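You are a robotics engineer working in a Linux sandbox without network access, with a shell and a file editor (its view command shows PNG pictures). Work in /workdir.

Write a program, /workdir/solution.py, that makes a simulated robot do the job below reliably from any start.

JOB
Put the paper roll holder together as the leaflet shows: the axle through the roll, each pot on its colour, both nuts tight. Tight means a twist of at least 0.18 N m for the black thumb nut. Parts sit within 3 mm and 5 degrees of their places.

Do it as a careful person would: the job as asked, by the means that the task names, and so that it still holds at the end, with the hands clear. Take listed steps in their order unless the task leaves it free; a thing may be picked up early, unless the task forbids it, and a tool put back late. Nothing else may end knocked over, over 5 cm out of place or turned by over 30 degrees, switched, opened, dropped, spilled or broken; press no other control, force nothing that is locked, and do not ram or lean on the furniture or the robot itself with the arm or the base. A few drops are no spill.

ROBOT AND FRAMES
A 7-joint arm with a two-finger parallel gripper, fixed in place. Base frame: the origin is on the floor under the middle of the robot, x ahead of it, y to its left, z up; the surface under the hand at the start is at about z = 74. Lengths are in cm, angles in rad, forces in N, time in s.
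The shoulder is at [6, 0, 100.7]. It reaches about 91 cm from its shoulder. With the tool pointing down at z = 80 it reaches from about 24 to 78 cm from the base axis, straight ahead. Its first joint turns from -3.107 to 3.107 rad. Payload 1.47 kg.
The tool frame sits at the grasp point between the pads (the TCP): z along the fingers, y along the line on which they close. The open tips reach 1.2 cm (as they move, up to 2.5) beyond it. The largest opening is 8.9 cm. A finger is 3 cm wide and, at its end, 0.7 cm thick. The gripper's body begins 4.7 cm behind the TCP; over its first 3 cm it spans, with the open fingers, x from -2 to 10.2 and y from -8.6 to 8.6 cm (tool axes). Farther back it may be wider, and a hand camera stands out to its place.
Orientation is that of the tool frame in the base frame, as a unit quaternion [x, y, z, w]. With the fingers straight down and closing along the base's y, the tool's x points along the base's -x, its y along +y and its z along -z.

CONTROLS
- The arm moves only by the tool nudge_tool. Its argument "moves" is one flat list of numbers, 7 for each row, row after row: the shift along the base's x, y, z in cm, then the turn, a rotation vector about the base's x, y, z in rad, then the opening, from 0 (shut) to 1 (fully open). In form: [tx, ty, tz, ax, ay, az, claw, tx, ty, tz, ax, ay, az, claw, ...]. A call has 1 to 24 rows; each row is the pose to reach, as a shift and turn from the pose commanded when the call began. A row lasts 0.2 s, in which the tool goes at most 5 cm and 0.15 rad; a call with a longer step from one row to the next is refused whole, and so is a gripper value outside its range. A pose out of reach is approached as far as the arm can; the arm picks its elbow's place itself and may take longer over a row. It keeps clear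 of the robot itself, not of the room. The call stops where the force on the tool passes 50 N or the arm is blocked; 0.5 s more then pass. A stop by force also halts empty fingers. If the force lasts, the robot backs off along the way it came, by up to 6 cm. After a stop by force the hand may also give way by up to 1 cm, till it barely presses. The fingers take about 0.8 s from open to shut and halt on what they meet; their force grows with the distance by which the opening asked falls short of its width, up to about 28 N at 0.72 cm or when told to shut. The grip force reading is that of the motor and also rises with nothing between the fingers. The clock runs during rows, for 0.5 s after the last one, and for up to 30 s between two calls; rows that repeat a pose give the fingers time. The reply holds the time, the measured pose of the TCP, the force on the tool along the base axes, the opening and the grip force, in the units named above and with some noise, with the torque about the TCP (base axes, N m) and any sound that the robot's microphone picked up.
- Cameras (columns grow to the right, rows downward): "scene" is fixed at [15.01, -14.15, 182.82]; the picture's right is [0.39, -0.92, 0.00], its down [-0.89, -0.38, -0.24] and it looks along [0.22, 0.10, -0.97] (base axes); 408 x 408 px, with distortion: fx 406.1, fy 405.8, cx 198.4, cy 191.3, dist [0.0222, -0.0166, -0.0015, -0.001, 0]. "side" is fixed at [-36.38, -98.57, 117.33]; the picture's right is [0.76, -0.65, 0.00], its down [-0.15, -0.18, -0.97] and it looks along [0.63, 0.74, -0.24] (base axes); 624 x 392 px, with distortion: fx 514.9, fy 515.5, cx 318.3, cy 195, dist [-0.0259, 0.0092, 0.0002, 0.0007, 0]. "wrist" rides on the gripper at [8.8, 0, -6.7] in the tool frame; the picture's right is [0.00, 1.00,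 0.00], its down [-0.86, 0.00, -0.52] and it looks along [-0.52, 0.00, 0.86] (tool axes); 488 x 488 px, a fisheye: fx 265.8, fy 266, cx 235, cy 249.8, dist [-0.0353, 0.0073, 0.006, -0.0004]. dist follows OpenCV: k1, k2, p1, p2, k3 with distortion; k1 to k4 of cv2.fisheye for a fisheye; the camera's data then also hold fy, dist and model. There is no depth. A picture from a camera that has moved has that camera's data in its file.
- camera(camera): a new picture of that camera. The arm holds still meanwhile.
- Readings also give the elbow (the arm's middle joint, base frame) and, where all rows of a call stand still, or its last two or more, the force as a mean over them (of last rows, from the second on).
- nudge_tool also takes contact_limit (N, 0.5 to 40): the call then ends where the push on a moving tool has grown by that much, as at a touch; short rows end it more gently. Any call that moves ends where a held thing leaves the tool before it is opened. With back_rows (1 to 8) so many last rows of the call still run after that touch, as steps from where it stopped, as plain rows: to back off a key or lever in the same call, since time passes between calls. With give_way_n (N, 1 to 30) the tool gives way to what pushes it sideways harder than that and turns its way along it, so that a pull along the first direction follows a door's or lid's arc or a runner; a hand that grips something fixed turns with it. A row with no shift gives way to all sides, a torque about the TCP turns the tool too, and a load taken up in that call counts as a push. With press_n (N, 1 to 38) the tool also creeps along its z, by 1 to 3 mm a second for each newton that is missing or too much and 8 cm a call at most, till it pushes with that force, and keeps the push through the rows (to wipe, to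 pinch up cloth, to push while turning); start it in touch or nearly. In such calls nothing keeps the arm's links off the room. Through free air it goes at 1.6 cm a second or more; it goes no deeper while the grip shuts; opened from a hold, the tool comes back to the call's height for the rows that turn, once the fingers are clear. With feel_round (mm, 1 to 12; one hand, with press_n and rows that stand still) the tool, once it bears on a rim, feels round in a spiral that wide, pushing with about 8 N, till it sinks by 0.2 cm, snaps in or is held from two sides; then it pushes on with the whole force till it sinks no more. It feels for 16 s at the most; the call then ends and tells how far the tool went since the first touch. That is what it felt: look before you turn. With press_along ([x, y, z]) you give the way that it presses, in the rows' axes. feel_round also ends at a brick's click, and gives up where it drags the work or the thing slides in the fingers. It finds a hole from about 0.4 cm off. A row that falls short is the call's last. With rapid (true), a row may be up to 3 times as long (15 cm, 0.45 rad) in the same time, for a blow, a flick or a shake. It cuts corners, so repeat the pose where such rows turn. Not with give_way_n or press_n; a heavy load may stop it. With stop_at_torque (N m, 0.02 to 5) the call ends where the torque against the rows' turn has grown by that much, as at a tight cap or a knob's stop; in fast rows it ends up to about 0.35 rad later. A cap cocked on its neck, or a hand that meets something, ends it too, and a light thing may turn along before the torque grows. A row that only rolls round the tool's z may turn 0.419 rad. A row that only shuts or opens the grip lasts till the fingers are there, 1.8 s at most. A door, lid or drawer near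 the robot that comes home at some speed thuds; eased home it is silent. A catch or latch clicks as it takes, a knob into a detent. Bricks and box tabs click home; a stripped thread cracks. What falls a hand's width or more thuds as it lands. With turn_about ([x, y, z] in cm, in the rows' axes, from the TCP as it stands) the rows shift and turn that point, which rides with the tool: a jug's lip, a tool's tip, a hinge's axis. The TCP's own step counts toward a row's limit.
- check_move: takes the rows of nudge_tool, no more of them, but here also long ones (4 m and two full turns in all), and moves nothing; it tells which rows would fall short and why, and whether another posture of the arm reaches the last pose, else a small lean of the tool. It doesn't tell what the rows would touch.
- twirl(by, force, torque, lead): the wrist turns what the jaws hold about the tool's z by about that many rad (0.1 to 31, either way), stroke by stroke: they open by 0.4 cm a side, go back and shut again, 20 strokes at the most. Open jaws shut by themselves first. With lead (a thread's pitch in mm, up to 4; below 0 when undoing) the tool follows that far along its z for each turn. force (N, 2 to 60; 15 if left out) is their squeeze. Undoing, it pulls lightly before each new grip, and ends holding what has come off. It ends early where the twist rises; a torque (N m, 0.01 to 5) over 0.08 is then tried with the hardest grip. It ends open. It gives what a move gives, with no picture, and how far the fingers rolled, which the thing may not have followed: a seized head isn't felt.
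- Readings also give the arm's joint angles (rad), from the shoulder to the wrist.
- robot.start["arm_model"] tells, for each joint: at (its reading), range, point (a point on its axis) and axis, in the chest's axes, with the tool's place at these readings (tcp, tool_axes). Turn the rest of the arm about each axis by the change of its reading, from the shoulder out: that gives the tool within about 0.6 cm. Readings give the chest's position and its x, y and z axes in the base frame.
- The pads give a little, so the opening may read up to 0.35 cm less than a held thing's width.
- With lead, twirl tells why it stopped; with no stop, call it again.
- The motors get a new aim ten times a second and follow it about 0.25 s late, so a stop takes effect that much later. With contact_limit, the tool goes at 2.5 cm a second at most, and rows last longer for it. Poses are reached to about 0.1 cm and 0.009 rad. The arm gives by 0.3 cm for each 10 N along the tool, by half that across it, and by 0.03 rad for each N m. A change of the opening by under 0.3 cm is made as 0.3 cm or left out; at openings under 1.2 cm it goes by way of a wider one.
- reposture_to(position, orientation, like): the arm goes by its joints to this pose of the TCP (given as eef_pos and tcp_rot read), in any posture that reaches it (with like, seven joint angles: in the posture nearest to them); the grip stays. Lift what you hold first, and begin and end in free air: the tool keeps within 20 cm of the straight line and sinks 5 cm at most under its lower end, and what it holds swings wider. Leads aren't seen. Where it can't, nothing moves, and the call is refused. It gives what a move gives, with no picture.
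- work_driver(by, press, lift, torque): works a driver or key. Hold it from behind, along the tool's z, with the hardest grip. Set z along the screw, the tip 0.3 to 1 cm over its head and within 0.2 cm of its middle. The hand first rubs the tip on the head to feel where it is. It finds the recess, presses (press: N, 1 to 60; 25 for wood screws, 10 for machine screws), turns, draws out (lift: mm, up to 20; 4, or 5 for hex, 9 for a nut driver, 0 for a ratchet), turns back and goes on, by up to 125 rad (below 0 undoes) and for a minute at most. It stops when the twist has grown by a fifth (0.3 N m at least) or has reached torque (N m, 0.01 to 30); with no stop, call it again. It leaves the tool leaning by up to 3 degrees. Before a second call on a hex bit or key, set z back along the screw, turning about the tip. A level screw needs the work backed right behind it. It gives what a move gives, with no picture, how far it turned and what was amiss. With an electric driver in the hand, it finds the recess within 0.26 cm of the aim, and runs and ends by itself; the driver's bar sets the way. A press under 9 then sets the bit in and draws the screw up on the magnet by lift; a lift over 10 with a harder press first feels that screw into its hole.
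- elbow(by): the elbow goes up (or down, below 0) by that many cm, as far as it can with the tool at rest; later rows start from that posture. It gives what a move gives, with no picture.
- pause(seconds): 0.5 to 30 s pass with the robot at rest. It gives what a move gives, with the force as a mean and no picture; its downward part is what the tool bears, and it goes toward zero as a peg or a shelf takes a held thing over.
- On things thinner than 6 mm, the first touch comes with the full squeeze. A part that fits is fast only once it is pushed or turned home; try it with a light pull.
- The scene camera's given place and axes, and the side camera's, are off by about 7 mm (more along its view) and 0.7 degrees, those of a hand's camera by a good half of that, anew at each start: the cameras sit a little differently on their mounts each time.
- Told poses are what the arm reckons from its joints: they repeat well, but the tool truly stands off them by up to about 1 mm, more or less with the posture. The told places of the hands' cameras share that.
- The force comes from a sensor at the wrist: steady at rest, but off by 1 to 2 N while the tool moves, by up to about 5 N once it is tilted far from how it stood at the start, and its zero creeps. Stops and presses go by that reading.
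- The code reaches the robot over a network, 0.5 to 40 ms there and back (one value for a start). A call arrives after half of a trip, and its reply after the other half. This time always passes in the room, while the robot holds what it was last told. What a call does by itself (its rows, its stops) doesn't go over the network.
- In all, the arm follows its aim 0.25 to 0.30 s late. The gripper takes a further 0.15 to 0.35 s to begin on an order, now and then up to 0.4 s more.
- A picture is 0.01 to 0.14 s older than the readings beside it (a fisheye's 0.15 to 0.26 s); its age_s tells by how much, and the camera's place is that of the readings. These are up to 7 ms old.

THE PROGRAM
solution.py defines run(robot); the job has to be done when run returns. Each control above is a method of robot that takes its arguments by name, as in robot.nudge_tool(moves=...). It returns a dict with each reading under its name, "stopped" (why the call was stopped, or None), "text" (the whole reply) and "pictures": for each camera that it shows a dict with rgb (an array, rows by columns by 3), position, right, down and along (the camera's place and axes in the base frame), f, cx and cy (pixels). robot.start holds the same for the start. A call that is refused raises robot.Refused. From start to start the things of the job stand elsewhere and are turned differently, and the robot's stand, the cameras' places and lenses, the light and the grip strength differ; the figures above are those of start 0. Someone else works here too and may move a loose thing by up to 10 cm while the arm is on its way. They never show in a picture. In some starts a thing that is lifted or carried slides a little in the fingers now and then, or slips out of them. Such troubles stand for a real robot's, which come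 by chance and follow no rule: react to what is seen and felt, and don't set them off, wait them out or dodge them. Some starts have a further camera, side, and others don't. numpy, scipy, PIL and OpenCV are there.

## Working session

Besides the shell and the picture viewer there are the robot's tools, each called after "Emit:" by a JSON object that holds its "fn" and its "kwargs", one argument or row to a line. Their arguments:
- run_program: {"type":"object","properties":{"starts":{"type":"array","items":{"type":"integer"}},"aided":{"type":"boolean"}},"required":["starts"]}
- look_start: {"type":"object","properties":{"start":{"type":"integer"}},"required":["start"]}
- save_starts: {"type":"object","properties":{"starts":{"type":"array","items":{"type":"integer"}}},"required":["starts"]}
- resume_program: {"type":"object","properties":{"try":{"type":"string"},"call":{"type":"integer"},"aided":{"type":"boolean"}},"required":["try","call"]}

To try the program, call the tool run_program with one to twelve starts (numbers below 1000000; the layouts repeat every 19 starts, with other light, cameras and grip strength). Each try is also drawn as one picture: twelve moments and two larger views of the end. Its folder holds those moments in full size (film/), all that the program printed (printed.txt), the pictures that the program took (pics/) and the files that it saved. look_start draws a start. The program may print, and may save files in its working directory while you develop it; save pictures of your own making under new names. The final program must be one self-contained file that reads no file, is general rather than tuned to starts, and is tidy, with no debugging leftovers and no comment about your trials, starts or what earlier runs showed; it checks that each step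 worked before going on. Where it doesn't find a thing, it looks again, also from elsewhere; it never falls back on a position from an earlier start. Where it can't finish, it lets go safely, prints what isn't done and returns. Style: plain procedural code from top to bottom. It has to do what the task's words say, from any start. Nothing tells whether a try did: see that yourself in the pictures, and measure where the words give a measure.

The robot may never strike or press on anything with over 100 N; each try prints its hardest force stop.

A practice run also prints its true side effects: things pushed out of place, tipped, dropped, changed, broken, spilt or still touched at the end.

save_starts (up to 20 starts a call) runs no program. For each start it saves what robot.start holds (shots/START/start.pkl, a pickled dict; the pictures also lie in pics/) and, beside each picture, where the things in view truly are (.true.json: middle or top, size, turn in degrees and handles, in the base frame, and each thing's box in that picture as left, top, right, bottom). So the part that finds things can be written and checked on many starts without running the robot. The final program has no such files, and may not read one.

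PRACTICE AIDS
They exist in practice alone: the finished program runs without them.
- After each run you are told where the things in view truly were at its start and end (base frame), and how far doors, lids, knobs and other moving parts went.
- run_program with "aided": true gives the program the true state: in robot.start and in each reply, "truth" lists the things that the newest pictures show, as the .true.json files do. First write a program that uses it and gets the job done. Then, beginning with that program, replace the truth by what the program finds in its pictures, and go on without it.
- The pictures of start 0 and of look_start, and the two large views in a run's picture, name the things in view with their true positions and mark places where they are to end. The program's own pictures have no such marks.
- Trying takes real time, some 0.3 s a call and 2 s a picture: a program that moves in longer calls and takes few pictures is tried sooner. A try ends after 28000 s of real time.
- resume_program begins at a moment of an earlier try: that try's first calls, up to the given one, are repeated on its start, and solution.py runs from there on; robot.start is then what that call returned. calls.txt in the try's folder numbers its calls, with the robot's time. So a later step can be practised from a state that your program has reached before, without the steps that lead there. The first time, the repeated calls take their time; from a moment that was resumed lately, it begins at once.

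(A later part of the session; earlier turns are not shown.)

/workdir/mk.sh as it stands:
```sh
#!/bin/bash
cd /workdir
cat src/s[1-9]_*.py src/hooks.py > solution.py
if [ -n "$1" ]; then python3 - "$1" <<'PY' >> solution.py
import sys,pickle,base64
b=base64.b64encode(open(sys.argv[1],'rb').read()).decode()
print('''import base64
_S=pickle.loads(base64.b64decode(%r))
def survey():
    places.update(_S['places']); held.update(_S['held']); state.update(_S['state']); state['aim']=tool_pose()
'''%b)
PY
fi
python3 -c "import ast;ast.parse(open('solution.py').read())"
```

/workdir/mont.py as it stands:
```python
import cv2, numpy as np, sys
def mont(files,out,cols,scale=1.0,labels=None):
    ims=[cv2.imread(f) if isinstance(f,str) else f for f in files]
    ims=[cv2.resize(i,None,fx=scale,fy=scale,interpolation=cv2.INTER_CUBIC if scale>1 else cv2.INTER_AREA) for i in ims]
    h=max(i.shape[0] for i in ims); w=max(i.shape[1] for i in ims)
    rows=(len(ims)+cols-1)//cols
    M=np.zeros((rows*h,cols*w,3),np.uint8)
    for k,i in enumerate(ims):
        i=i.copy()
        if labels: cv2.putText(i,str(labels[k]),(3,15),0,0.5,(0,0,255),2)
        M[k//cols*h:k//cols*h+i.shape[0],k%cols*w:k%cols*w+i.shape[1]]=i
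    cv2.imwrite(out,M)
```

```bash
cd /workdir; cat src/s7_*.py; cat dev.py; cat t12.py
```

```text
# ---------------------------------------------------------------- the steps of the leaflet
# Each step looks at how its part lies, does the next thing that is needed, and tells
# whether it found the part finished.

# How far above its seat a part is brought, and how deep its seat is from there.
WAYS_IN = {"pot": (0, RECESS_DEPTH), "cheek": (0, SLOT_DEPTH), "roll": (0, NOTCH_DEPTH + 0.4),
           "bar": (0.65, STUD_HEIGHT - WASHER - 0.65), "nut": (NUT_TRAVEL, 0.32)}
SAG = CORE_RADIUS - AXLE_RADIUS


def seats(name):
    """The free places on the base where a part belongs."""
    kind = kind_of(name)
    axle = CHEEK_HEIGHT - SLOT_DEPTH - NOTCH_DEPTH + AXLE_RADIUS
    poses = {
        "pot": [shift(x, RECESS_Y, POT_HEIGHT / 2 - RECESS_DEPTH) for colour, x in RECESS_X.items() if colour in name],
        "cheek": [turn(half * Z) @ shift(-SLOT_X, 0, CHEEK_HEIGHT / 2 - SLOT_DEPTH) for half in (0, PI)],
        "axle": [shift(z=axle)],
        "roll": [shift(z=axle - SAG)],
        "bar": [shift(0, STUD_Y, WASHER + BAR_THICK / 2)],
        "nut": [shift(x, STUD_Y, WASHER + BAR_THICK + NUT_HEIGHT / 2) for x in (-STUD_X, STUD_X)],
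    }[kind]
    twins = [places[other] for other in state["mounted"] if kind_of(other) == kind]
    return [pose for pose in poses if all(gap(places["base"] @ pose, twin) > 2 for twin in twins)]


def goals_for(name):
    above, depth = WAYS_IN[kind_of(name)]
    return [(moved(seat, above * Z), (depth + 2.5) * Z) for seat in seats(name)]


def seat_under(name, within=(0.3, 0.3, 0.3)):
    """The seat in which a part sits, true within so much along the base's axes; None if it sits in none."""
    pose = inverse(places["base"]) @ places[name]
    for seat in seats(name):
        twist = min(length(turn_of(inverse(seat @ way) @ pose)) for way in symmetries(name))
        if twist < 0.16 and length((pose - seat)[:3, 3] / within) < 1:
            return seat
    return None


def take(name, anchor, goals, choices):
    """Picks a part up in a grip that suits a goal. If there is none, it only lays it down better and tells so."""
    ends = goals_on(anchor, goals)
    way = plan(name, places[name], ends, choices)
    if way is None:
        rearrange(name, ends, choices)
    else:
        pick(name, *way[:3])
    return way is not None


def sink(tool, within=0.3):
    """Lowers the load into its seat and feels round for that if it bears too soon; else lifts it again."""
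    hover, depth = state["aim"], WAYS_IN[kind_of(load())][1]
    if within < lower(tool, depth) < depth + 0.4:
        follow([state["aim"]] * 3, press_n=12, feel_round=3, press_along=[0, 0, -1])
    if holding() and tool_pose()[2, 3] - tool[2, 3] < within:
        return True
    move_by((hover - state["aim"])[2, 3] * Z, 0.5)
    return False


def mount(name):
    """Sets a pot, a cheek or the bar into its seat."""
    locate(name)
    if seat_under(name) is not None:
        return True
    if take(name, "base", goals_for(name), grips(name)):
        if not any(sink(bring("base", goals_for(name))) for _ in range(3)):
            raise Stuck("the %s does not go into its seat" % name)
        release()
    return False


def axle_in(roll, views, reach):
    """The axle's pose in a roll, by the ends that stick out; None if none shows."""
    starts = [moved(roll @ shift(x), -SAG * Z) for x in np.arange(-reach, reach + 0.1, 0.3)]
    pose, _, merit = best_fit("axle", starts, views, (1, 0.1, 0.1, 0.001, 0.003, 0.003), 0, roll)
    return pose if merit > 2 else None


def axle_offset():
    """How far along the roll the axle's middle is from the roll's; infinite unless it lies in the core."""
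    pose = inverse(places["roll"]) @ places["axle"]
    return pose[0, 3] if length(pose[1:3, 3]) < 0.7 and abs(pose[0, 0]) > 0.99 else np.inf


def find_axle():
    """Measures where the axle is, in the roll or outside it."""
    if "axle" not in places or state["threaded"]:
        views = []
        for side in (-1, 1):
            views += look_at(carry(places["roll"], side * AXLE_LENGTH / 2 * X), 1, 18, ["axle"])
        recheck("roll", views)
        pose = axle_in(places["roll"], views, 12)
        if pose is not None:
            return set_place("axle", pose)
    state["threaded"] = False
    return locate("axle")


def feed_axle():
    """Leads the axle half way into the roll."""
    goals = [(turn(half * Z) @ shift(0.2 - ROLL_LENGTH / 2), -14.2 * np.cos(half) * X) for half in (0, PI)]
    if not take("axle", "roll", goals, grips("axle")):
        return False
    for y, z in ((0, 0), (0, 0.2), (0, -0.2), (0.2, 0), (-0.2, 0), (0, 0.4), (0, -0.4)):
        tool = bring("roll", goals)
        hover, roll = state["aim"], places["roll"]
        aside = roll[:3, :3] @ (0, y, z)
        stopped = move(moved(hover, aside)) or move(moved(between(hover, tool, 0.27), aside), 0.3, contact_limit=2.5)
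        if not stopped and recheck("roll", [take_view()]) and gap(roll, places["roll"]) < 0.5:
            if not move(tool, 0.8, contact_limit=4):
                state["threaded"] = True
                release()
                return True
        if not holding():
            break
        move(hover, 1.0)
    raise Stuck("the axle does not go into the roll")


def push_axle():
    """Pushes the axle to the middle of the roll with a corner of the shut fingers."""
    offset = axle_offset()
    end = places["roll"] @ turn((offset > 0) * PI * Z) @ shift(-AXLE_LENGTH / 2, 0, -SAG - 0.1)
    lead = -(abs(offset) + 1.5) * end[:3, 0]
    for pitch, way in product((0, 0.25, 0.5), (1, -1)):
        tool = end @ tool_down((way < 0) * PI, way * pitch) @ shift(-1.5 * way, 0, -tip_reach(0))
        if strain("axle", tool, 0, lead) < np.inf:
            set_opening(0)
            if travel(moved(tool, lead + 4 * Z)) and not move(moved(tool, lead), 0.5, contact_limit=5):
                move(tool, 0.5, contact_limit=5)
                move_by(0.6 * unit(lead))
                places["axle"] = moved(places["axle"], abs(offset) * end[:3, 0])
                state["threaded"] = True
                move_by(6 * Z)
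                return
    raise Stuck("there is no way to push the axle in")


def hang_roll():
    """Lowers the held roll so that the axle's ends go into the cheeks, and slides it to the middle."""
    for _ in range(3):
        tool = bring("base", goals_for("roll"))
        view = take_view()
        axle = axle_in(view["tool"] @ held["roll"], [view], 1.2)
        if axle is not None:
            held["axle"] = inverse(view["tool"]) @ axle
        aside = (inverse(places["base"]) @ tool @ held["axle"])[0, 3] * places["base"][:3, 0]
        if axle is None or length(aside) > 0.7:
            break
        if not move_by(-aside) and sink(moved(tool, -aside)):
            move_by(SAG * Z)
            move_by(aside, 0.15, contact_limit=4)
            move_by(-SAG * Z, 0.1, contact_limit=3)
            return release()
    raise Stuck("the axle does not go into the cheeks")


def mount_roll(name):
    """Puts the axle through the roll and hangs both in the cheeks."""
    locate(name)
    find_axle()
    offset = abs(axle_offset())
    if seat_under(name, (0.9, 0.35, 0.35)) is not None and seat_under("axle", (0.6, 0.35, 0.35)) is not None:
        state["mounted"].append("axle")
        return True
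    if offset < 0.45:
        if take(name, "base", goals_for(name), grips(name)):
            hang_roll()
    elif offset < ROLL_LENGTH / 2 + 1 or feed_axle():
        push_axle()
    return False


def free_turn(spot):
    """The tool's pose over a spot with the last joint at zero, and the widest free range of that joint."""
    tool = shift(*spot) @ tool_down(bearing(shift(*spot)))
    joints = posture_for(tool)
    if joints is None:
        raise Stuck("a stud is out of reach")
    tool = tool @ turn(-joints[6] * Z)
    hand = hand_cloud(2 * NUT_RADIUS + 2 * PLAY)
    widest, angles = [0.0], []
    for angle in np.linspace(-2.7, 2.7, 28):
        free = clearance(carry(tool @ turn(angle * Z), hand), NUTS + ["base", "bar"]) > 0.5
        angles = angles + [angle] if free else []
        widest = max(widest, angles, key=len)
    return tool, widest[0], widest[-1]


def roll_to(angle, **options):
    """Turns the tool about its own axis until the last joint has an angle; gives the turn and why it stopped."""
    start, before = state["aim"], state["reading"]["joint angles"][6]
    steps = np.linspace(0, angle - before, int(abs(angle - before) / 0.38) + 2)[1:]
    stopped = follow([start @ turn(step * Z) for step in steps], **options)
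    return state["reading"]["joint angles"][6] - before, stopped


def start_nut(name):
    """Sets the held nut on a stud and turns it until its thread holds against a light pull."""
    goals = goals_for(name)
    which = best_hold(name, goals_on("base", goals), held[name], state["width"])[2] or 0
    for _ in range(3):
        tool, first, last = free_turn(carry(places["base"] @ goals[which][0], 1.5 * Z))
        tool = bring("base", [goals[which]], (tool @ turn(first * Z))[:3, 0])
        if tool[2, 2] > -0.997 or abs(held[name][0, 3]) > 0.3:
            break
        hover, unloaded = state["aim"], state["reading"]["contact_force"][2]
        if sink(tool, 0.2):
            roll_to(last, stop_at_torque=0.12)
            for _ in range(9):
                move_by(0.05 * Z)
                if state["reading"]["contact_force"][2] < unloaded - 2:
                    move_by(-0.08 * Z)
                    return set_place(name, state["aim"] @ held.pop(name))
            move_by((hover - state["aim"])[2, 3] * Z, 0.5)
    raise Stuck("the %s does not catch the thread" % name)


def screw_down(name):
    """Runs the nut between the fingers down its stud, stroke by stroke, and tightens it."""
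    _, first, last = free_turn(state["aim"][:3, 3] - NUT_TRAVEL * Z)
    turned, total, stopped = 0.0, 0.0, None
    while not stopped and total < 3 * PI * NUT_TRAVEL / NUT_PITCH:
        set_opening(2 * NUT_RADIUS + 2 * PLAY)
        move_by(-turned * NUT_PITCH / (2 * PI) * Z, contact_limit=3)
        if roll_to(first)[1] or set_opening(0) < NUT_RADIUS:
            break
        turned, stopped = roll_to(last, stop_at_torque=0.12)
        total += max(turned, 1)
    for torque in (0.27, 0.22, 0.19) if stopped else ():
        set_opening(2 * NUT_RADIUS + 2 * PLAY)
        roll_to((first + last) / 2)
        command("twirl", None, by=1.2, lead=10 * NUT_PITCH, torque=torque)
        if "torque asked for" in state["reading"]["text"]:
            state["tight"].append(name)
            break
    set_opening(2 * NUT_RADIUS + 2 * PLAY)
    move_by(STAND_OFF * Z, 1.5)


def mount_nut(name):
    """Screws a nut onto a stud until it is tight."""
    locate(name)
    if name in state["tight"] and seat_under(name) is not None:
        return True
    straight = grips(name)[:1]
    seat = seat_under(name, (0.5, 0.5, NUT_TRAVEL + 0.1))
    if seat is not None:
        height = straight[0][0][2, 3] + places[name][2, 3]
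        tool, first, last = free_turn([*(places["base"] @ seat)[:2, 3], height])
        tool = tool @ turn((first + last) / 2 * Z)
        set_opening(2 * NUT_RADIUS + 2 * PLAY)
        if not travel(moved(tool, STAND_OFF * Z)) or move(tool, 0.5, contact_limit=5):
            raise Stuck("there is no way to the %s" % name)
    elif take(name, "base", goals_for(name), straight):
        start_nut(name)
    else:
        return False
    screw_down(name)
    return False


def work(names, step):
    """Repeats a step on each of some parts until it is finished; after a mishap the next part has its turn."""
    queue = [name for name in names if name not in state["mounted"]]
    queue.sort(key=lambda name: places[name][2, 2] if name in places else 2)
    for _ in range(10 + 5 * len(queue)):
        if not queue:
            return
        try:
            if step(queue[0]):
                state["mounted"].append(queue.pop(0))
        except (Stuck, state["robot"].Refused) as trouble:
            print("Setback:", trouble)
            free_hand()
            queue.append(queue.pop(0))
    if queue:
        raise Stuck("giving up on the " + " and the ".join(queue))


def inspect():
    """Looks the work over, and strikes from the mounted parts those that no longer show where they were."""
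    views = look_at(places["base"][:3, 3], 3, 30)
    recheck("base", views)
    for name in [name for name in state["mounted"] if name != "axle"]:
        if best_fit(name, [places[name]], views, (0.1, 0.1, 0.1, 0.01, 0.01, 0.01), 0)[1] < 0.35:
            state["mounted"].remove(name)
    if "roll" not in state["mounted"]:
        state["mounted"].remove("axle")


def run(robot):
    begin(robot)
    parts = POTS + CHEEKS + ["axle", "roll", "bar"] + NUTS
    try:
        survey()
        for last in (False, True):
            work(POTS, mount)
            work(CHEEKS, mount)
            work(["roll"], mount_roll)
            work(["bar"], mount)
            work(NUTS, mount_nut)
            if not last:
                inspect()
    except (Stuck, robot.Refused) as trouble:
        print("Stopped:", trouble)
        free_hand()
    move(lifted(state["aim"], 20, 8))
    missing = [name for name in parts if name not in state["mounted"]]
    print("Not done: " + ", ".join(missing) if missing else "The paper roll holder is put together.")
import sys,pickle,glob,json,time,os
from mont import mont
for f in sorted(glob.glob('/workdir/src/s[1-9]_*.py')): exec(compile(open(f).read(),f,'exec'))
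np.set_printoptions(precision=2,suppress=True,linewidth=200)
def fake(s):
    class R: start=pickle.load(open(f'/workdir/shots/{s%19}/start.pkl','rb'))
    places.clear(); held.clear(); begin(R); return R.start['truth'] if 'truth' in R.start else None
def truth(s):
    d={}
    for f in sorted(glob.glob(f'/workdir/shots/{s%19}/pics/*.true.json')):
        for t in json.load(open(f))['things']: d[(t['name'],tuple(t['centre']))]=t
    return list(d.values())
def lv(f):
    r=pickle.load(open(f,'rb')); state['reading']=r; v=make_view(r['pictures']['wrist'],tool_pose(),r['opening']); v['rgb']=r['pictures']['wrist']['rgb']; v['file']=f; return v
def draw(v,names=None,s=1,crop=None,poses=None):
    im=cv2.resize(v['rgb'][...,::-1],None,fx=s,fy=s,interpolation=cv2.INTER_CUBIC); K=poses or known_in(v); U=[]
    for n in names or K:
        e,uv,nn=edges_in(v,n,K[n],False); U.append(uv)
        for u in (uv+.5)*s-.5: cv2.circle(im,(int(round(u[0])),int(round(u[1]))),0 if s<2 else 1,(255,0,255),-1)
    if crop:
        U=np.vstack(U) if sum(map(len,U)) else np.array([[244,244]]); c=(U.min(0)+U.max(0))/2*s; im=cv2.getRectSubPix(im,(crop,crop),(round(c[0]),round(c[1])))
    return im
def desc(p): return '%s yaw%.1f tilt%.1f'%(p[:3,3],np.degrees(heading(p[:3,0])),np.degrees(np.arccos(np.clip(p[2,2],-1,1))))
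def at(run,n,more=()):
    """state as at view n of a run; gives the views"""
    V=[]
    for k in list(more)+[n]:
        d=pickle.load(open(f'/workdir/runs/{run}/v{k:03d}.pkl','rb')); state.update({a:(list(b) if isinstance(b,list) else b) for a,b in d['state'].items()})
        places.clear(); places.update(d['places']); held.clear(); held.update(d['held']); v=lv(f'/workdir/runs/{run}/v{k:03d}.pkl'); v['truth']=d.get('truth'); V.append(v)
    return V if more else V[0]
def tru(v,key): return [(t['centre'],t['yaw'],t['tilt']) for t in v['truth'] if key in t['name']]
def raw(v,s=1): return cv2.resize(v['rgb'][...,::-1],None,fx=s,fy=s,interpolation=cv2.INTER_CUBIC)
from t5 import *
rng=np.random.default_rng(1)
if sys.argv[1]=='a':
    V=at('015_start22',35,[34]); n='blue pot'; t=np.array(tru(V[1],'blue')[0][0]); t0=time.time()
    print('pot',['%.2f/%.2f'%(r[1],length(r[0][:3,3]-t)) for r in [refine(n,moved(shift(*t),rng.normal(0,.3,3)),V) for _ in range(6)]],'%.1f'%((time.time()-t0)/6))
for s in sys.argv[2:]:
    V,T=load('013_start'+s); P=true_places(T); places.update(P); pl=pickle.load(open(f'v/places{s}.pkl','rb'))
    for b in SUPPORTS[1:]: places[b]=pl[b]; places[b][2,3]=state['table']+1.8
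    for n in NUTS:
        p=P[n]
        if p[2,3]-level_at(p[None,:3,3])[0]<1 and s!='30': continue
        vs=[v for v in V if not isinstance(v['tag'],str) and length(np.array(v['tag'][1])-p[:3,3])<.2]; t0=time.time()
        print(s,n,['%.2f/%.2f'%(r[1],length(r[0][:3,3]-p[:3,3])) for r in [refine(n,moved(p,rng.normal(0,.4,3)),vs) for _ in range(6)]],'%.1f'%((time.time()-t0)/6),flush=True)
```

```bash
cd /workdir; ./mk.sh; wc solution.py
```

```text
 1812 11003 84744 solution.py
```

Emit:
{"fn": "run_program", "kwargs": {
  "starts": [38,39,40,41,43,46,47,50],
  "aided": true
}}

```text
start 38: the program ran to its end; ended at 949 s after 634 calls; force stops 0; side effects: none; picture: runs/016_start38/film.png
truly, at the start (base frame, cm): roll holder base middle [41.5, 14.2, 76.1], turned -2.0 degrees; slotted holder cheek middle [35.0, -14.5, 78.9], turned -91.0 degrees; slotted holder cheek middle [46.0, -14.8, 78.9], turned -91.0 degrees; green crayon pot middle [32.8, -23.1, 78.6], turned 158.0 degrees; red crayon pot middle [40.4, -26.3, 78.6], turned -16.0 degrees; blue crayon pot middle [53.9, -31.4, 78.6], turned -171.0 degrees; yellow crayon pot middle [61.1, -15.5, 76.5], turned -93.0 degrees; drawing paper roll middle [41.0, 49.8, 78.0], turned -7.0 degrees; wooden roll axle middle [40.0, 41.7, 77.6], turned -7.0 degrees; paper guide bar middle [39.2, 34.7, 77.1], turned -7.0 degrees; black thumb nut middle [27.1, -12.1, 76.4], turned -133.0 degrees; black thumb nut middle [40.8, -38.8, 74.6], turned -48.0 degrees; holder parts board middle [39.8, -22.2, 74.9], turned -91.0 degrees; paper roll holder leaflet middle [70.0, 13.5, 87.3], turned -88.0 degrees
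truly, at the end (base frame, cm): roll holder base middle [41.5, 14.2, 76.1], turned -2.0 degrees; slotted holder cheek middle [29.5, 14.6, 79.1], turned -2.0 degrees; slotted holder cheek middle [53.5, 13.7, 79.1], turned 178.0 degrees; green crayon pot middle [45.4, 21.6, 78.1], turned -139.0 degrees; red crayon pot middle [31.4, 22.1, 78.1], turned 72.0 degrees; blue crayon pot middle [52.4, 21.3, 78.1], turned -92.0 degrees; yellow crayon pot middle [38.4, 22.0, 78.1], turned 4.0 degrees; drawing paper roll middle [41.6, 49.8, 78.0], turned -7.0 degrees; wooden roll axle middle [41.9, 49.7, 77.8], turned -7.0 degrees; paper guide bar middle [39.5, 34.7, 77.1], turned -7.0 degrees; black thumb nut middle [27.1, -12.2, 76.4], turned -133.0 degrees; black thumb nut middle [40.8, -38.8, 74.6], turned -48.0 degrees; paper roll board middle [40.6, 42.6, 75.6], turned -97.0 degrees; paper roll holder leaflet middle [70.0, 13.5, 87.3], turned -88.0 degrees
Setback: the axle does not go into the roll
Setback: there is no way to push the axle in
Setback: there is no way to push the axle in
ABORT

start 39: the program ran to its end; ended at 948 s after 634 calls; force stops 0; side effects: holder roll is still touched; picture: runs/016_start39/film.png
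truly, at the start (base frame, cm): roll holder base middle [42.2, 2.6, 76.1], turned -97.0 degrees; slotted holder cheek middle [40.2, -24.0, 78.9], turned -84.0 degrees; slotted holder cheek middle [51.2, -22.9, 78.9], turned -84.0 degrees; green crayon pot middle [42.0, -33.8, 78.6], turned -19.0 degrees; red crayon pot middle [47.2, -50.4, 76.5], turned -179.0 degrees; blue crayon pot middle [56.6, -29.5, 78.6], turned -170.0 degrees; yellow crayon pot middle [59.2, -39.6, 78.6], turned -82.0 degrees; drawing paper roll middle [50.7, 45.4, 78.0], turned 1.0 degrees; wooden roll axle middle [50.8, 37.2, 77.6], turned 1.0 degrees; paper guide bar middle [50.9, 30.2, 77.1], turned 1.0 degrees; black thumb nut middle [33.3, -26.4, 76.4], turned 116.0 degrees; black thumb nut middle [33.7, -42.2, 76.4], turned -58.0 degrees; paper roll holder leaflet middle [74.2, 0.7, 87.3], turned -90.0 degrees; paper roll board middle [50.8, 38.2, 75.6], turned -89.0 degrees
truly, at the end (base frame, cm): roll holder base middle [41.7, 2.3, 76.1], turned -98.0 degrees; slotted holder cheek middle [40.0, -9.6, 79.1], turned 82.0 degrees; slotted holder cheek middle [43.5, 14.2, 79.1], turned -98.0 degrees; green crayon pot middle [48.8, -2.2, 78.1], turned 66.0 degrees; red crayon pot middle [50.8, 11.6, 78.1], turned -143.0 degrees; blue crayon pot middle [47.8, -9.1, 78.1], turned -148.0 degrees; yellow crayon pot middle [49.8, 4.7, 78.1], turned -4.0 degrees; drawing paper roll middle [35.3, -1.3, 97.7], turned -150.0 degrees; wooden roll axle middle [35.5, -1.2, 97.5], turned -150.0 degrees; paper guide bar middle [50.9, 30.2, 77.1], turned 1.0 degrees; black thumb nut middle [33.3, -26.4, 76.4], turned 116.0 degrees; black thumb nut middle [33.7, -42.2, 76.4], turned -58.0 degrees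; holder parts board middle [46.0, -30.9, 74.9], turned -84.0 degrees; paper roll holder leaflet middle [74.2, 0.7, 87.3], turned -90.0 degrees
Setback: the roll did not get to its place
Setback: the roll did not get to its place
Setback: the roll did not get to its place
ABORT

start 40: the program ran to its end; ended at 1324 s after 749 calls; force stops 0; side effects: none; picture: runs/016_start40/film.png
truly, at the start (base frame, cm): roll holder base middle [32.2, 45.5, 76.1], turned 53.0 degrees; slotted holder cheek middle [47.4, 22.5, 78.9], turned -46.0 degrees; slotted holder cheek middle [55.3, 30.2, 78.9], turned -46.0 degrees; green crayon pot middle [45.3, 36.9, 76.5], turned 45.0 degrees; red crayon pot middle [58.8, 11.7, 78.6], turned 62.0 degrees; blue crayon pot middle [64.2, 30.3, 78.6], turned 169.0 degrees; yellow crayon pot middle [68.3, 22.1, 78.6], turned -34.0 degrees; drawing paper roll middle [8.0, 74.3, 78.0], turned 46.0 degrees; wooden roll axle middle [13.9, 68.6, 77.6], turned 46.0 degrees; paper guide bar middle [19.0, 63.8, 77.1], turned 46.0 degrees; black thumb nut middle [47.9, 15.4, 76.4], turned -73.0 degrees; black thumb nut middle [53.4, 2.4, 76.4], turned -78.0 degrees; paper roll board middle [13.2, 69.3, 75.6], turned -44.0 degrees
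truly, at the end (base frame, cm): roll holder base middle [32.1, 44.8, 76.1], turned 53.0 degrees; slotted holder cheek middle [24.9, 35.3, 79.1], turned 53.0 degrees; slotted holder cheek middle [39.4, 54.5, 79.1], turned -127.0 degrees; green crayon pot middle [28.3, 52.2, 78.1], turned 8.0 degrees; red crayon pot middle [19.8, 41.1, 78.1], turned 120.0 degrees; blue crayon pot middle [32.5, 57.8, 78.1], turned -149.0 degrees; yellow crayon pot middle [24.0, 46.7, 78.1], turned 19.0 degrees; drawing paper roll middle [63.2, 18.0, 78.6], turned 14.0 degrees; wooden roll axle middle [64.0, 18.2, 78.4], turned 14.0 degrees; paper guide bar middle [19.0, 63.8, 77.1], turned 46.0 degrees; black thumb nut middle [47.9, 15.4, 76.4], turned -73.0 degrees; black thumb nut middle [53.4, 2.4, 76.4], turned -78.0 degrees; holder parts board middle [56.2, 20.6, 74.9], turned -46.0 degrees
Setback: the axle does not go into the cheeks
Setback: the axle does not go into the cheeks
Setback: there is no way to push the axle in
Setback: there is no way to push the axle in
Setback: there is no way to push the axle in
ABORT

start 41: the program ran to its end; ended at 702 s after 445 calls; force stops 0; side effects: none; picture: runs/016_start41/film.png
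truly, at the start (base frame, cm): roll holder base middle [46.3, 11.3, 76.1], turned -91.0 degrees; slotted holder cheek middle [36.5, -16.2, 78.9], turned -92.0 degrees; slotted holder cheek middle [47.5, -16.6, 78.9], turned -92.0 degrees; green crayon pot middle [40.5, -22.7, 78.6], turned -7.0 degrees; red crayon pot middle [42.5, -35.7, 78.6], turned -121.0 degrees; blue crayon pot middle [52.1, -23.1, 78.6], turned 7.0 degrees; yellow crayon pot middle [50.7, -34.2, 78.6], turned 14.0 degrees; drawing paper roll middle [42.7, 50.8, 78.0], turned 1.0 degrees; wooden roll axle middle [42.8, 42.6, 77.6], turned 1.0 degrees; paper guide bar middle [43.0, 35.6, 77.1], turned 1.0 degrees; black thumb nut middle [25.7, -11.2, 75.5], turned 53.0 degrees; black thumb nut middle [28.6, -18.7, 76.4], turned -46.0 degrees; paper roll holder leaflet middle [70.2, 10.1, 87.3], turned -93.0 degrees
truly, at the end (base frame, cm): roll holder base middle [45.8, 11.1, 76.1], turned -92.0 degrees; slotted holder cheek middle [46.2, 23.1, 79.1], turned -92.0 degrees; slotted holder cheek middle [45.4, -0.9, 79.1], turned 88.0 degrees; green crayon pot middle [53.3, 7.4, 78.1], turned 77.0 degrees; red crayon pot middle [53.7, 21.4, 78.1], turned -36.0 degrees; blue crayon pot middle [53.1, 0.4, 78.1], turned 75.0 degrees; yellow crayon pot middle [53.6, 14.4, 78.1], turned 92.0 degrees; drawing paper roll middle [45.9, 11.1, 81.0], turned 88.0 degrees; wooden roll axle middle [45.9, 11.0, 81.2], turned 88.0 degrees; paper guide bar middle [43.0, 35.7, 77.1], turned 1.0 degrees; black thumb nut middle [25.7, -11.2, 75.5], turned 53.0 degrees; black thumb nut middle [28.6, -18.7, 76.4], turned -46.0 degrees; paper roll holder leaflet middle [70.2, 10.1, 87.3], turned -93.0 degrees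; paper roll board middle [42.8, 43.7, 75.6], turned -89.0 degrees; holder parts board middle [41.3, -23.8, 74.9], turned -92.0 degrees
Setback: there is no way to push the axle in
Setback: there is no room to take hold of the axle
Setback: there is no room to take hold of the axle
Setback: there is no way to push the axle in
Setback: there is no room to take hold of the axle
ABORT

start 43: the program ran to its end; ended at 744 s after 488 calls; force stops 0; side effects: none; picture: runs/016_start43/film.png
truly, at the start (base frame, cm): roll holder base middle [43.3, 7.3, 76.1], turned 88.0 degrees; slotted holder cheek middle [40.6, -18.8, 78.9], turned -85.0 degrees; slotted holder cheek middle [51.6, -17.8, 78.9], turned -85.0 degrees; green crayon pot middle [49.3, -23.5, 78.6], turned 26.0 degrees; red crayon pot middle [35.6, -26.6, 78.6], turned 95.0 degrees; blue crayon pot middle [61.7, -32.6, 78.6], turned 46.0 degrees; yellow crayon pot middle [54.4, -33.3, 78.6], turned -85.0 degrees; drawing paper roll middle [45.3, 50.4, 78.0], turned 8.0 degrees; wooden roll axle middle [46.5, 42.3, 77.6], turned 8.0 degrees; paper guide bar middle [47.5, 35.3, 77.1], turned 8.0 degrees; black thumb nut middle [36.9, -34.3, 76.4], turned -54.0 degrees; black thumb nut middle [27.8, -37.1, 74.6], turned -31.0 degrees; holder parts board middle [46.2, -25.8, 74.9], turned -85.0 degrees; paper roll holder leaflet middle [74.4, 6.1, 87.3], turned -90.0 degrees
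truly, at the end (base frame, cm): roll holder base middle [43.2, 6.8, 76.1], turned 88.0 degrees; slotted holder cheek middle [43.6, 18.8, 79.1], turned -92.0 degrees; slotted holder cheek middle [42.8, -5.2, 79.1], turned 88.0 degrees; green crayon pot middle [35.8, 10.5, 78.1], turned 105.0 degrees; red crayon pot middle [35.2, -3.5, 78.1], turned 129.0 degrees; blue crayon pot middle [36.0, 17.6, 78.1], turned 109.0 degrees; yellow crayon pot middle [35.5, 3.5, 78.1], turned -8.0 degrees; drawing paper roll middle [43.3, 6.7, 81.0], turned 88.0 degrees; wooden roll axle middle [43.3, 6.9, 81.2], turned 88.0 degrees; paper guide bar middle [47.5, 35.3, 77.1], turned 8.0 degrees; black thumb nut middle [36.9, -34.3, 76.4], turned -54.0 degrees; black thumb nut middle [27.8, -37.1, 74.6], turned -31.0 degrees; paper roll holder leaflet middle [74.4, 6.1, 87.3], turned -90.0 degrees; holder parts board middle [46.2, -25.8, 74.9], turned -85.0 degrees; paper roll board middle [46.3, 43.2, 75.6], turned -82.0 degrees
Setback: the green pot has moved
Setback: there is no way to push the axle in
Setback: there is no way to push the axle in
Setback: there is no room to take hold of the axle
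Setback: there is no room to take hold of the axle
Setback: there is no room to take hold of the axle
ABORT

start 46: the program ran to its end; ended at 954 s after 611 calls; force stops 0; side effects: holder axle on the floor; picture: runs/016_start46/film.png
truly, at the start (base frame, cm): roll holder base middle [49.4, 13.0, 76.1], turned -96.0 degrees; slotted holder cheek middle [41.7, -13.3, 78.9], turned -95.0 degrees; slotted holder cheek middle [52.7, -14.3, 78.9], turned -95.0 degrees; green crayon pot middle [33.2, -21.3, 78.6], turned -17.0 degrees; red crayon pot middle [42.8, -29.1, 78.6], turned -95.0 degrees; blue crayon pot middle [58.0, -22.4, 78.6], turned -10.0 degrees; yellow crayon pot middle [54.4, -34.4, 78.6], turned 45.0 degrees; drawing paper roll middle [44.9, 55.6, 78.0], turned 7.0 degrees; wooden roll axle middle [45.9, 47.5, 77.6], turned 7.0 degrees; paper guide bar middle [46.9, 40.6, 77.1], turned 7.0 degrees; black thumb nut middle [29.1, -32.9, 75.4], turned 177.0 degrees; black thumb nut middle [30.8, -10.5, 75.4], turned 76.0 degrees; paper roll board middle [45.8, 48.5, 75.6], turned -83.0 degrees
truly, at the end (base frame, cm): roll holder base middle [49.2, 12.7, 76.1], turned -97.0 degrees; slotted holder cheek middle [50.5, 24.7, 79.1], turned -97.0 degrees; slotted holder cheek middle [47.8, 0.9, 79.1], turned 83.0 degrees; green crayon pot middle [56.3, 8.4, 78.1], turned 68.0 degrees; red crayon pot middle [58.0, 22.4, 78.1], turned 117.0 degrees; blue crayon pot middle [55.6, 1.5, 78.1], turned 11.0 degrees; yellow crayon pot middle [57.2, 15.4, 78.1], turned 104.0 degrees; drawing paper roll middle [45.3, 55.8, 78.3], turned 7.0 degrees; wooden roll axle middle [47.0, -2.5, 0.8], turned 104.0 degrees; paper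 guide bar middle [47.0, 40.6, 77.1], turned 7.0 degrees; black thumb nut middle [29.1, -32.9, 75.4], turned 177.0 degrees; black thumb nut middle [30.8, -10.5, 75.4], turned 76.0 degrees; paper roll board middle [46.0, 48.5, 75.6], turned -83.0 degrees
Setback: the red pot did not get to its place
Setback: the base is not to be seen
Setback: there is no room to take hold of the axle
Setback: there is no room to take hold of the axle
Setback: there is no room to take hold of the axle
ABORT

start 47: the program ran to its end; ended at 1041 s after 651 calls; force stops 0; side effects: none; picture: runs/016_start47/film.png
truly, at the start (base frame, cm): roll holder base middle [41.4, 13.5, 76.1], turned -90.0 degrees; slotted holder cheek middle [35.5, -10.7, 78.9], turned -91.0 degrees; slotted holder cheek middle [46.5, -10.9, 78.9], turned -91.0 degrees; green crayon pot middle [26.0, -11.5, 78.6], turned -49.0 degrees; red crayon pot middle [38.4, -22.8, 78.6], turned 137.0 degrees; blue crayon pot middle [49.4, -17.4, 78.6], turned 4.0 degrees; yellow crayon pot middle [51.8, -26.0, 78.6], turned 150.0 degrees; drawing paper roll middle [41.3, 53.3, 78.0], turned -5.0 degrees; wooden roll axle middle [40.5, 45.1, 77.6], turned -5.0 degrees; paper guide bar middle [39.9, 38.1, 77.1], turned -5.0 degrees; black thumb nut middle [32.3, -17.4, 76.4], turned -91.0 degrees; black thumb nut middle [34.1, -6.0, 76.4], turned -101.0 degrees; paper roll board middle [40.6, 46.1, 75.6], turned -95.0 degrees
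truly, at the end (base frame, cm): roll holder base middle [40.5, 12.8, 76.1], turned -92.0 degrees; slotted holder cheek middle [40.1, 0.8, 79.1], turned 88.0 degrees; slotted holder cheek middle [40.9, 24.8, 79.1], turned -92.0 degrees; green crayon pot middle [48.0, 9.1, 78.1], turned 25.0 degrees; red crayon pot middle [48.4, 23.1, 78.1], turned -148.0 degrees; blue crayon pot middle [47.9, 2.1, 78.1], turned 34.0 degrees; yellow crayon pot middle [48.2, 16.1, 78.1], turned -134.0 degrees; drawing paper roll middle [41.1, 53.3, 78.0], turned -5.0 degrees; wooden roll axle middle [41.7, 53.2, 77.8], turned -5.0 degrees; paper guide bar middle [39.9, 38.1, 77.1], turned -5.0 degrees; black thumb nut middle [32.3, -17.4, 76.4], turned -91.0 degrees; black thumb nut middle [34.1, -6.0, 76.4], turned -101.0 degrees; paper roll board middle [40.6, 46.1, 75.6], turned -95.0 degrees
Setback: the yellow pot does not go into its seat
Setback: the red pot did not get to its place
Setback: the axle does not go into the cheeks
Setback: the axle does not go into the cheeks
Setback: there is no way to push the axle in
Setback: there is no way to push the axle in
Setback: there is no room to take hold of the axle
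ABORT

start 50: the program ran to its end; ended at 438 s after 253 calls; force stops 0; side effects: none; picture: runs/016_start50/film.png
truly, at the start (base frame, cm): roll holder base middle [31.7, 49.8, 76.1], turned -46.0 degrees; slotted holder cheek middle [45.0, 24.0, 78.9], turned -46.0 degrees; slotted holder cheek middle [52.9, 31.7, 78.9], turned -46.0 degrees; green crayon pot middle [55.0, 21.9, 78.6], turned -30.0 degrees; red crayon pot middle [60.0, 12.0, 78.6], turned -8.0 degrees; blue crayon pot middle [71.7, 29.4, 77.5], turned 151.0 degrees; yellow crayon pot middle [68.2, 38.7, 76.5], turned 130.0 degrees; drawing paper roll middle [2.3, 76.2, 78.0], turned 52.0 degrees; wooden roll axle middle [8.7, 71.2, 77.6], turned 52.0 degrees; paper guide bar middle [14.2, 66.8, 77.1], turned 52.0 degrees; black thumb nut middle [63.4, 17.9, 76.4], turned 139.0 degrees; black thumb nut middle [42.0, 30.4, 75.4], turned -132.0 degrees; paper roll board middle [7.9, 71.8, 75.6], turned -38.0 degrees
truly, at the end (base frame, cm): roll holder base middle [31.6, 49.4, 76.1], turned -47.0 degrees; slotted holder cheek middle [45.0, 24.0, 78.9], turned -46.0 degrees; slotted holder cheek middle [52.9, 31.7, 78.9], turned -46.0 degrees; green crayon pot middle [39.5, 52.2, 78.1], turned 37.0 degrees; red crayon pot middle [29.9, 62.4, 78.1], turned 81.0 degrees; blue crayon pot middle [44.3, 47.1, 78.1], turned 152.0 degrees; yellow crayon pot middle [34.7, 57.3, 78.1], turned -111.0 degrees; drawing paper roll middle [2.3, 76.2, 78.0], turned 52.0 degrees; wooden roll axle middle [8.7, 71.2, 77.6], turned 52.0 degrees; paper guide bar middle [14.2, 66.8, 77.1], turned 52.0 degrees; black thumb nut middle [63.4, 17.9, 76.4], turned 139.0 degrees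; black thumb nut middle [42.0, 30.4, 75.4], turned -132.0 degrees; paper roll holder leaflet middle [50.0, 70.5, 87.3], turned -44.0 degrees; paper roll board middle [7.9, 71.8, 75.6], turned -38.0 degrees; holder parts board middle [53.9, 22.1, 74.9], turned -46.0 degrees
Setback: there is no room to take hold of the yellow pot
Setback: there is no room to take hold of the yellow pot
Setback: there is no room to take hold of the yellow pot
ABORT
```

```bash
cd /workdir; for s in 38 41; do echo "=== $s"; grep -v '^   \. ' runs/016_start$s/log.txt | awk '/STEP roll/{f=1} f' | cut -c1-200 | head -70; done
```

```text
=== 38
[382 t599 c197] ==== STEP roll
[390 t613 c198] measure roll True 0.97 [40.98 49.64 77.83] yaw-6.9 tilt0.0 ERR[-0.02 -0.16 -0.17] y-7.0 t0
[397 t623 c199]  recheck roll True [41.02 49.64 77.83] yaw-6.8 tilt0.0 ERR[ 0.02 -0.16 -0.17] y-7.0 t0
[397 t623 c201] measure axle True 0.71 [39.95 41.51 77.43] yaw173.2 tilt0.0 ERR[-0.05 -0.19 -0.17] y-7.0 t0
[397 t623 c201] feed_axle
[397 t623 c201] pick axle 1.6 [ 2.25 -0.    2.9 ] [36.58 41.92 78.81] hd-7 lean30
[410 t641 c201]  regauge axle [ 2.25 -0.    2.9 ] ERR[ 0.01 -0.03 -0.19] y-7.0 t1
[414 t647 c203]   slid? 0.46 0.74
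[414 t647 c203]  regauge axle [2.39 0.03 4.8 ] ERR[ 1.1  -0.18 -1.76] y-7.0 t1
[414 t647 c203]  recheck roll True [41.03 49.62 77.83] yaw-6.8 tilt0.0 ERR[ 0.03 -0.18 -0.17] y-7.0 t0
[419 t652 c204]   slid? 0.72 0.76
[419 t652 c204]  regauge axle [2.39 0.03 4.8 ] ERR[ 1.14 -0.18 -1.73] y-7.0 t3
[419 t652 c204]  recheck roll True [41.07 49.61 77.83] yaw-6.8 tilt0.0 ERR[ 0.07 -0.19 -0.17] y-7.0 t0
[420 t654 c204] brought axle [26.55 51.36 80.99] hd-7 lean27
[426 t662 c206]   slid? 0.70 0.75
[426 t662 c206]  regauge axle [2.39 0.03 4.8 ] ERR[ 1.06 -0.16 -1.79] y-7.0 t2
[426 t662 c206]  recheck roll True [41.36 49.6  77.83] yaw-6.8 tilt0.0 ERR[ 0.06 -0.2  -0.17] y-7.0 t0
[427 t664 c206] brought axle [26.83 51.35 80.99] hd-7 lean27
[433 t671 c207]   slid? 0.71 0.72
[433 t671 c207]  regauge axle [2.39 0.03 4.8 ] ERR[ 1.11 -0.18 -1.79] y-7.0 t2
[433 t671 c207]  recheck roll True [41.38 49.6  77.83] yaw-6.8 tilt0.0 ERR[ 0.08 -0.2  -0.17] y-7.0 t0
[434 t673 c207] brought axle [26.86 51.36 80.99] hd-7 lean27
[440 t680 c208]   slid? 0.68 0.76
[440 t680 c208]  regauge axle [2.39 0.03 4.8 ] ERR[ 1.05 -0.22 -1.78] y-7.0 t2
[440 t680 c208]  recheck roll True [41.5  49.61 77.83] yaw-6.9 tilt0.0 ERR[ 0.1  -0.19 -0.17] y-7.0 t0
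[441 t682 c208] brought axle [26.97 51.38 80.99] hd-7 lean27
[447 t690 c210]   slid? 0.71 0.76
[447 t690 c210]  regauge axle [2.39 0.03 4.8 ] ERR[ 1.1  -0.23 -1.73] y-7.0 t2
[447 t690 c210]  recheck roll True [41.51 49.63 77.83] yaw-6.9 tilt0.0 ERR[ 0.11 -0.17 -0.17] y-7.0 t0
[448 t692 c210] brought axle [26.99 51.39 80.99] hd-7 lean27
[454 t699 c211]   slid? 0.71 0.75
[454 t699 c211]  regauge axle [2.39 0.03 4.8 ] ERR[ 1.03 -0.23 -1.77] y-7.0 t2
[454 t699 c211]  recheck roll True [41.58 49.62 77.83] yaw-6.9 tilt0.0 ERR[ 0.08 -0.18 -0.17] y-7.0 t7
[455 t701 c211] brought axle [27.06 51.4  80.99] hd-7 lean27
[461 t708 c213]   slid? 0.70 0.75
[461 t708 c213]  regauge axle [2.39 0.03 4.8 ] ERR[ 1.11 -0.19 -1.78] y-7.0 t2
[461 t708 c213]  recheck roll True [41.67 49.62 77.83] yaw-7.0 tilt0.0 ERR[ 0.07 -0.18 -0.17] y-7.0 t0
[462 t710 c213] brought axle [27.15 51.42 80.99] hd-7 lean27
[465 t715 c213] PRINT Setback: the axle does not go into the roll
[465 t715 c213] free_hand
[469 t719 c214]   slid? 0.59 0.92
[469 t719 c214]  regauge axle [2.41 0.09 3.87] ERR[ 0.62 -0.18 -0.92] y-7.0 t1
[470 t722 c214] brought axle [36.5  41.97 79.74] hd-7 lean28
[472 t725 c214] lower short -0.31
[472 t725 c214] release
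[474 t728 c214] ==== STEP roll
[482 t737 c215] measure roll True 0.82 [41.7  49.57 77.83] yaw-7.6 tilt0.0 ERR[ 0.   -0.23 -0.17] y-7.0 t0
[488 t745 c216]  recheck roll True [41.69 49.55 77.83] yaw-7.5 tilt0.0 ERR[-0.01 -0.25 -0.17] y-7.0 t0
[488 t745 c218] measure axle True 0.74 [39.65 41.52 77.44] yaw-7.5 tilt0.0 ERR[-0.05 -0.18 -0.16] y-7.0 t0
[488 t745 c218] feed_axle
[488 t745 c218] pick axle 1.6 [ 2.25 -0.    2.9 ] [36.28 41.96 78.82] hd-7 lean30
[500 t760 c219]  regauge axle [ 2.25 -0.    2.9 ] ERR[-0.03 -0.02 -0.08] y-8.0 t1
[504 t765 c222]   slid? 0.71 0.78
[504 t765 c222]  regauge axle [ 2.25 -0.    2.9 ] ERR[ 0.01 -0.04 -0.05] y-8.0 t1
[504 t765 c222]  recheck roll True [41.77 49.54 77.83] yaw-7.5 tilt0.0 ERR[ 0.07 -0.26 -0.17] y-7.0 t6
[505 t769 c222] brought axle [28.19 51.34 79.22] hd-8 lean30
[509 t774 c222]  recheck roll True [41.81 49.55 77.83] yaw-7.5 tilt0.0 ERR[ 0.11 -0.25 -0.17] y-7.0 t7
[510 t779 c222] release
[512 t782 c222] push_axle
[520 t797 c222] ==== STEP roll
[527 t806 c225] measure roll True 0.80 [41.7  49.55 77.83] yaw-7.6 tilt0.0 ERR[ 0.   -0.25 -0.17] y-7.0 t2
[537 t818 c226]  recheck roll True [41.73 49.61 77.83] yaw-7.4 tilt0.0 ERR[ 0.03 -0.19 -0.17] y-7.0 t6
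[537 t818 c228] axle_in (array([ 0.57,  0.02, -0.2 ]), 'ERR[-0.09 -0.15 -0.17] y-7.0 t24')
[537 t818 c228] push_axle
[545 t830 c228] ==== STEP roll
[553 t839 c229] measure roll True 0.82 [41.71 49.57 77.85] yaw-7.7 tilt0.0 ERR[ 0.01 -0.23 -0.15] y-7.0 t3
[563 t849 c230]  recheck roll True [41.68 49.58 77.85] yaw-7.4 tilt0.0 ERR[-0.02 -0.22 -0.15] y-7.0 t3
[563 t849 c232] axle_in (array([ 0.46,  0.02, -0.21]), 'ERR[ 0.04 -0.17 -0.17] y-7.0 t17')
[563 t849 c232] push_axle
[571 t863 c233] ==== STEP roll
=== 41
[282 t478 c139] ==== STEP roll
[290 t492 c140] measure roll True 0.81 [42.74 51.   77.96] yaw1.2 tilt0.0 ERR[ 0.04  0.2  -0.04] y1.0 t0
[297 t502 c141]  recheck roll True [42.75 50.96 77.97] yaw1.1 tilt0.0 ERR[ 0.05  0.16 -0.03] y1.0 t0
[297 t502 c143] measure axle True 0.76 [42.77 42.77 77.55] yaw1.2 tilt0.0 ERR[-0.03  0.17 -0.05] y1.0 t0
[297 t502 c143] feed_axle
[297 t502 c143] pick axle 1.6 [ 2.25 -0.    2.9 ] [39.37 42.69 78.94] hd1 lean30
[309 t517 c143]  regauge axle [ 2.25 -0.    2.9 ] ERR[-0.04  0.03 -0.03] y1.0 t1
[314 t523 c144]  regauge axle [ 2.25 -0.    2.9 ] ERR[-0.07  0.04 -0.01] y1.0 t1
[314 t523 c144]  recheck roll True [42.68 50.95 77.97] yaw1.1 tilt0.0 ERR[-0.02  0.15 -0.03] y1.0 t0
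[315 t524 c144] brought axle [28.98 50.69 79.34] hd1 lean30
[319 t529 c144]  recheck roll True [42.71 50.93 77.97] yaw1.0 tilt0.0 ERR[ 0.01  0.13 -0.03] y1.0 t0
[320 t534 c144] release
[322 t537 c144] push_axle
[330 t552 c144] ==== STEP roll
[338 t560 c145] measure roll True 0.88 [42.87 50.93 77.95] yaw1.2 tilt0.1 ERR[-0.03  0.13 -0.05] y1.0 t0
[348 t571 c145]  recheck roll True [42.94 50.97 77.95] yaw1.2 tilt0.1 ERR[ 0.04  0.17 -0.05] y1.0 t0
[348 t571 c147] axle_in (array([-0.01,  0.01, -0.17]), 'ERR[ 0.13  0.18 -0.02] y1.0 t2')
[348 t571 c147] pick roll 5.6 [-1.5  0.   0.6] [44.44 51.   78.55] hd1 lean0
[361 t590 c148]  regauge roll [-1.5  0.   0.6] ERR[ 0.03 -0.02  0.04] y1.0 t0
[367 t598 c148]  regauge roll [-1.5  0.   0.6] ERR[ 0.05 -0.03  0.01] y88.0 t0
[367 t598 c148]  recheck base True [45.88 11.1  76.23] yaw-91.7 tilt0.1 ERR[0.08 0.   0.13] y-92.0 t0
[368 t599 c148] brought roll [45.92 12.6  81.31] hd88 lean0
[370 t600 c149] axle_in (array([ 0.03,  0.01, -0.22]), 'ERR[ 0.02  0.13 -0.03] y89.0 t0')
[373 t608 c149] lower short 0.28
[373 t608 c149] sink True
[376 t610 c149] release
[378 t613 c149] ==== STEP roll
[384 t619 c149]  recheck base True [45.84 11.17 76.23] yaw-91.7 tilt0.1 ERR[0.04 0.07 0.13] y-92.0 t0
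[384 t619 c149]  recheck axle False [45.93 11.16 80.77] yaw88.5 tilt0.2 ERR[ 0.03  0.16 -0.43] y88.0 t0
[384 t619 c149] measure roll True 0.92 [45.88 11.21 81.02] yaw88.3 tilt0.0 ERR[-0.02  0.11  0.02] y88.0 t2
[390 t626 c150]  recheck roll True [45.89 11.18 81.02] yaw88.3 tilt0.0 ERR[-0.01  0.08  0.02] y88.0 t2
[390 t626 c152] axle_in (array([ 2.02, -0.  , -0.2 ]), 'ERR[ 0.05  2.2  -0.38] y88.0 t0')
[390 t626 c152] push_axle
[390 t626 c152] PRINT Setback: there is no way to push the axle in
[390 t626 c152] free_hand
[390 t626 c152] ==== STEP roll
[396 t636 c152]  recheck base True [45.83 11.15 76.23] yaw-91.8 tilt0.1 ERR[0.03 0.05 0.13] y-92.0 t0
[396 t636 c152]  recheck axle False [45.95 13.2  80.82] yaw88.3 tilt0.0 ERR[ 0.05  2.2  -0.38] y88.0 t0
[396 t636 c153] measure roll True 0.91 [45.89 11.19 81.07] yaw88.3 tilt0.0 ERR[-0.01  0.09  0.07] y88.0 t2
[402 t642 c153]  recheck roll True [45.9  11.24 81.07] yaw88.3 tilt0.0 ERR[-0.    0.14  0.07] y88.0 t2
[402 t642 c155] axle_in None
[408 t651 c155]  recheck base True [45.83 11.18 76.23] yaw-91.8 tilt0.1 ERR[0.03 0.08 0.13] y-92.0 t0
[408 t651 c155]  recheck roll True [45.88 11.24 81.07] yaw88.3 tilt0.0 ERR[-0.02  0.14  0.07] y88.0 t2
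[408 t651 c159] measure axle True 0.52 [46.76 12.53 80.73] yaw88.6 tilt0.0 ERR[ 0.86  1.53 -0.47] y88.0 t0
[408 t651 c159] feed_axle
[408 t651 c159] rearrange axle
[408 t651 c160] PRINT Setback: there is no room to take hold of the axle
[408 t651 c160] free_hand
[408 t651 c160] ==== STEP roll
[414 t662 c160]  recheck base True [45.85 11.17 76.23] yaw-91.7 tilt0.1 ERR[0.05 0.07 0.13] y-92.0 t0
[414 t662 c160]  recheck axle False [46.76 12.53 80.73] yaw88.6 tilt0.0 ERR[ 0.86  1.53 -0.47] y88.0 t0
[414 t662 c160] measure roll True 0.90 [45.9  11.21 81.05] yaw88.3 tilt0.0 ERR[-0.    0.11  0.05] y88.0 t2
[420 t668 c161]  recheck base True [45.87 11.18 76.23] yaw-91.7 tilt0.1 ERR[0.07 0.08 0.13] y-92.0 t0
[420 t668 c161]  recheck roll True [45.91 11.23 81.05] yaw88.4 tilt0.0 ERR[0.01 0.13 0.05] y88.0 t2
[420 t668 c164] measure axle True 0.47 [46.57 12.46 80.58] yaw88.2 tilt0.0 ERR[ 0.67  1.46 -0.62] y88.0 t0
[420 t668 c164] feed_axle
[420 t668 c165] rearrange axle
[420 t668 c165] PRINT Setback: there is no room to take hold of the axle
[420 t668 c165] free_hand
[420 t668 c165] ==== STEP roll
[426 t679 c166]  recheck base True [45.84 11.14 76.23] yaw-91.8 tilt0.1 ERR[0.04 0.04 0.13] y-92.0 t0
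[426 t679 c166]  recheck axle False [46.57 12.46 80.58] yaw88.2 tilt0.0 ERR[ 0.67  1.46 -0.62] y88.0 t0
[426 t679 c166] measure roll True 0.90 [45.9  11.2  81.06] yaw88.3 tilt0.0 ERR[0.   0.1  0.06] y88.0 t2
[432 t686 c166]  recheck base True [45.86 11.17 76.23] yaw-91.7 tilt0.1 ERR[0.06 0.07 0.13] y-92.0 t0
[432 t686 c167]  recheck roll True [45.9  11.21 81.06] yaw88.3 tilt0.0 ERR[0.   0.11 0.06] y88.0 t2
[432 t686 c170] measure axle True 0.36 [46.   12.4  80.41] yaw88.3 tilt0.0 ERR[ 0.1   1.4  -0.79] y88.0 t0
[432 t686 c170] push_axle
[432 t686 c170] PRINT Setback: there is no way to push the axle in
[432 t686 c170] free_hand
[432 t686 c170] ==== STEP roll
```

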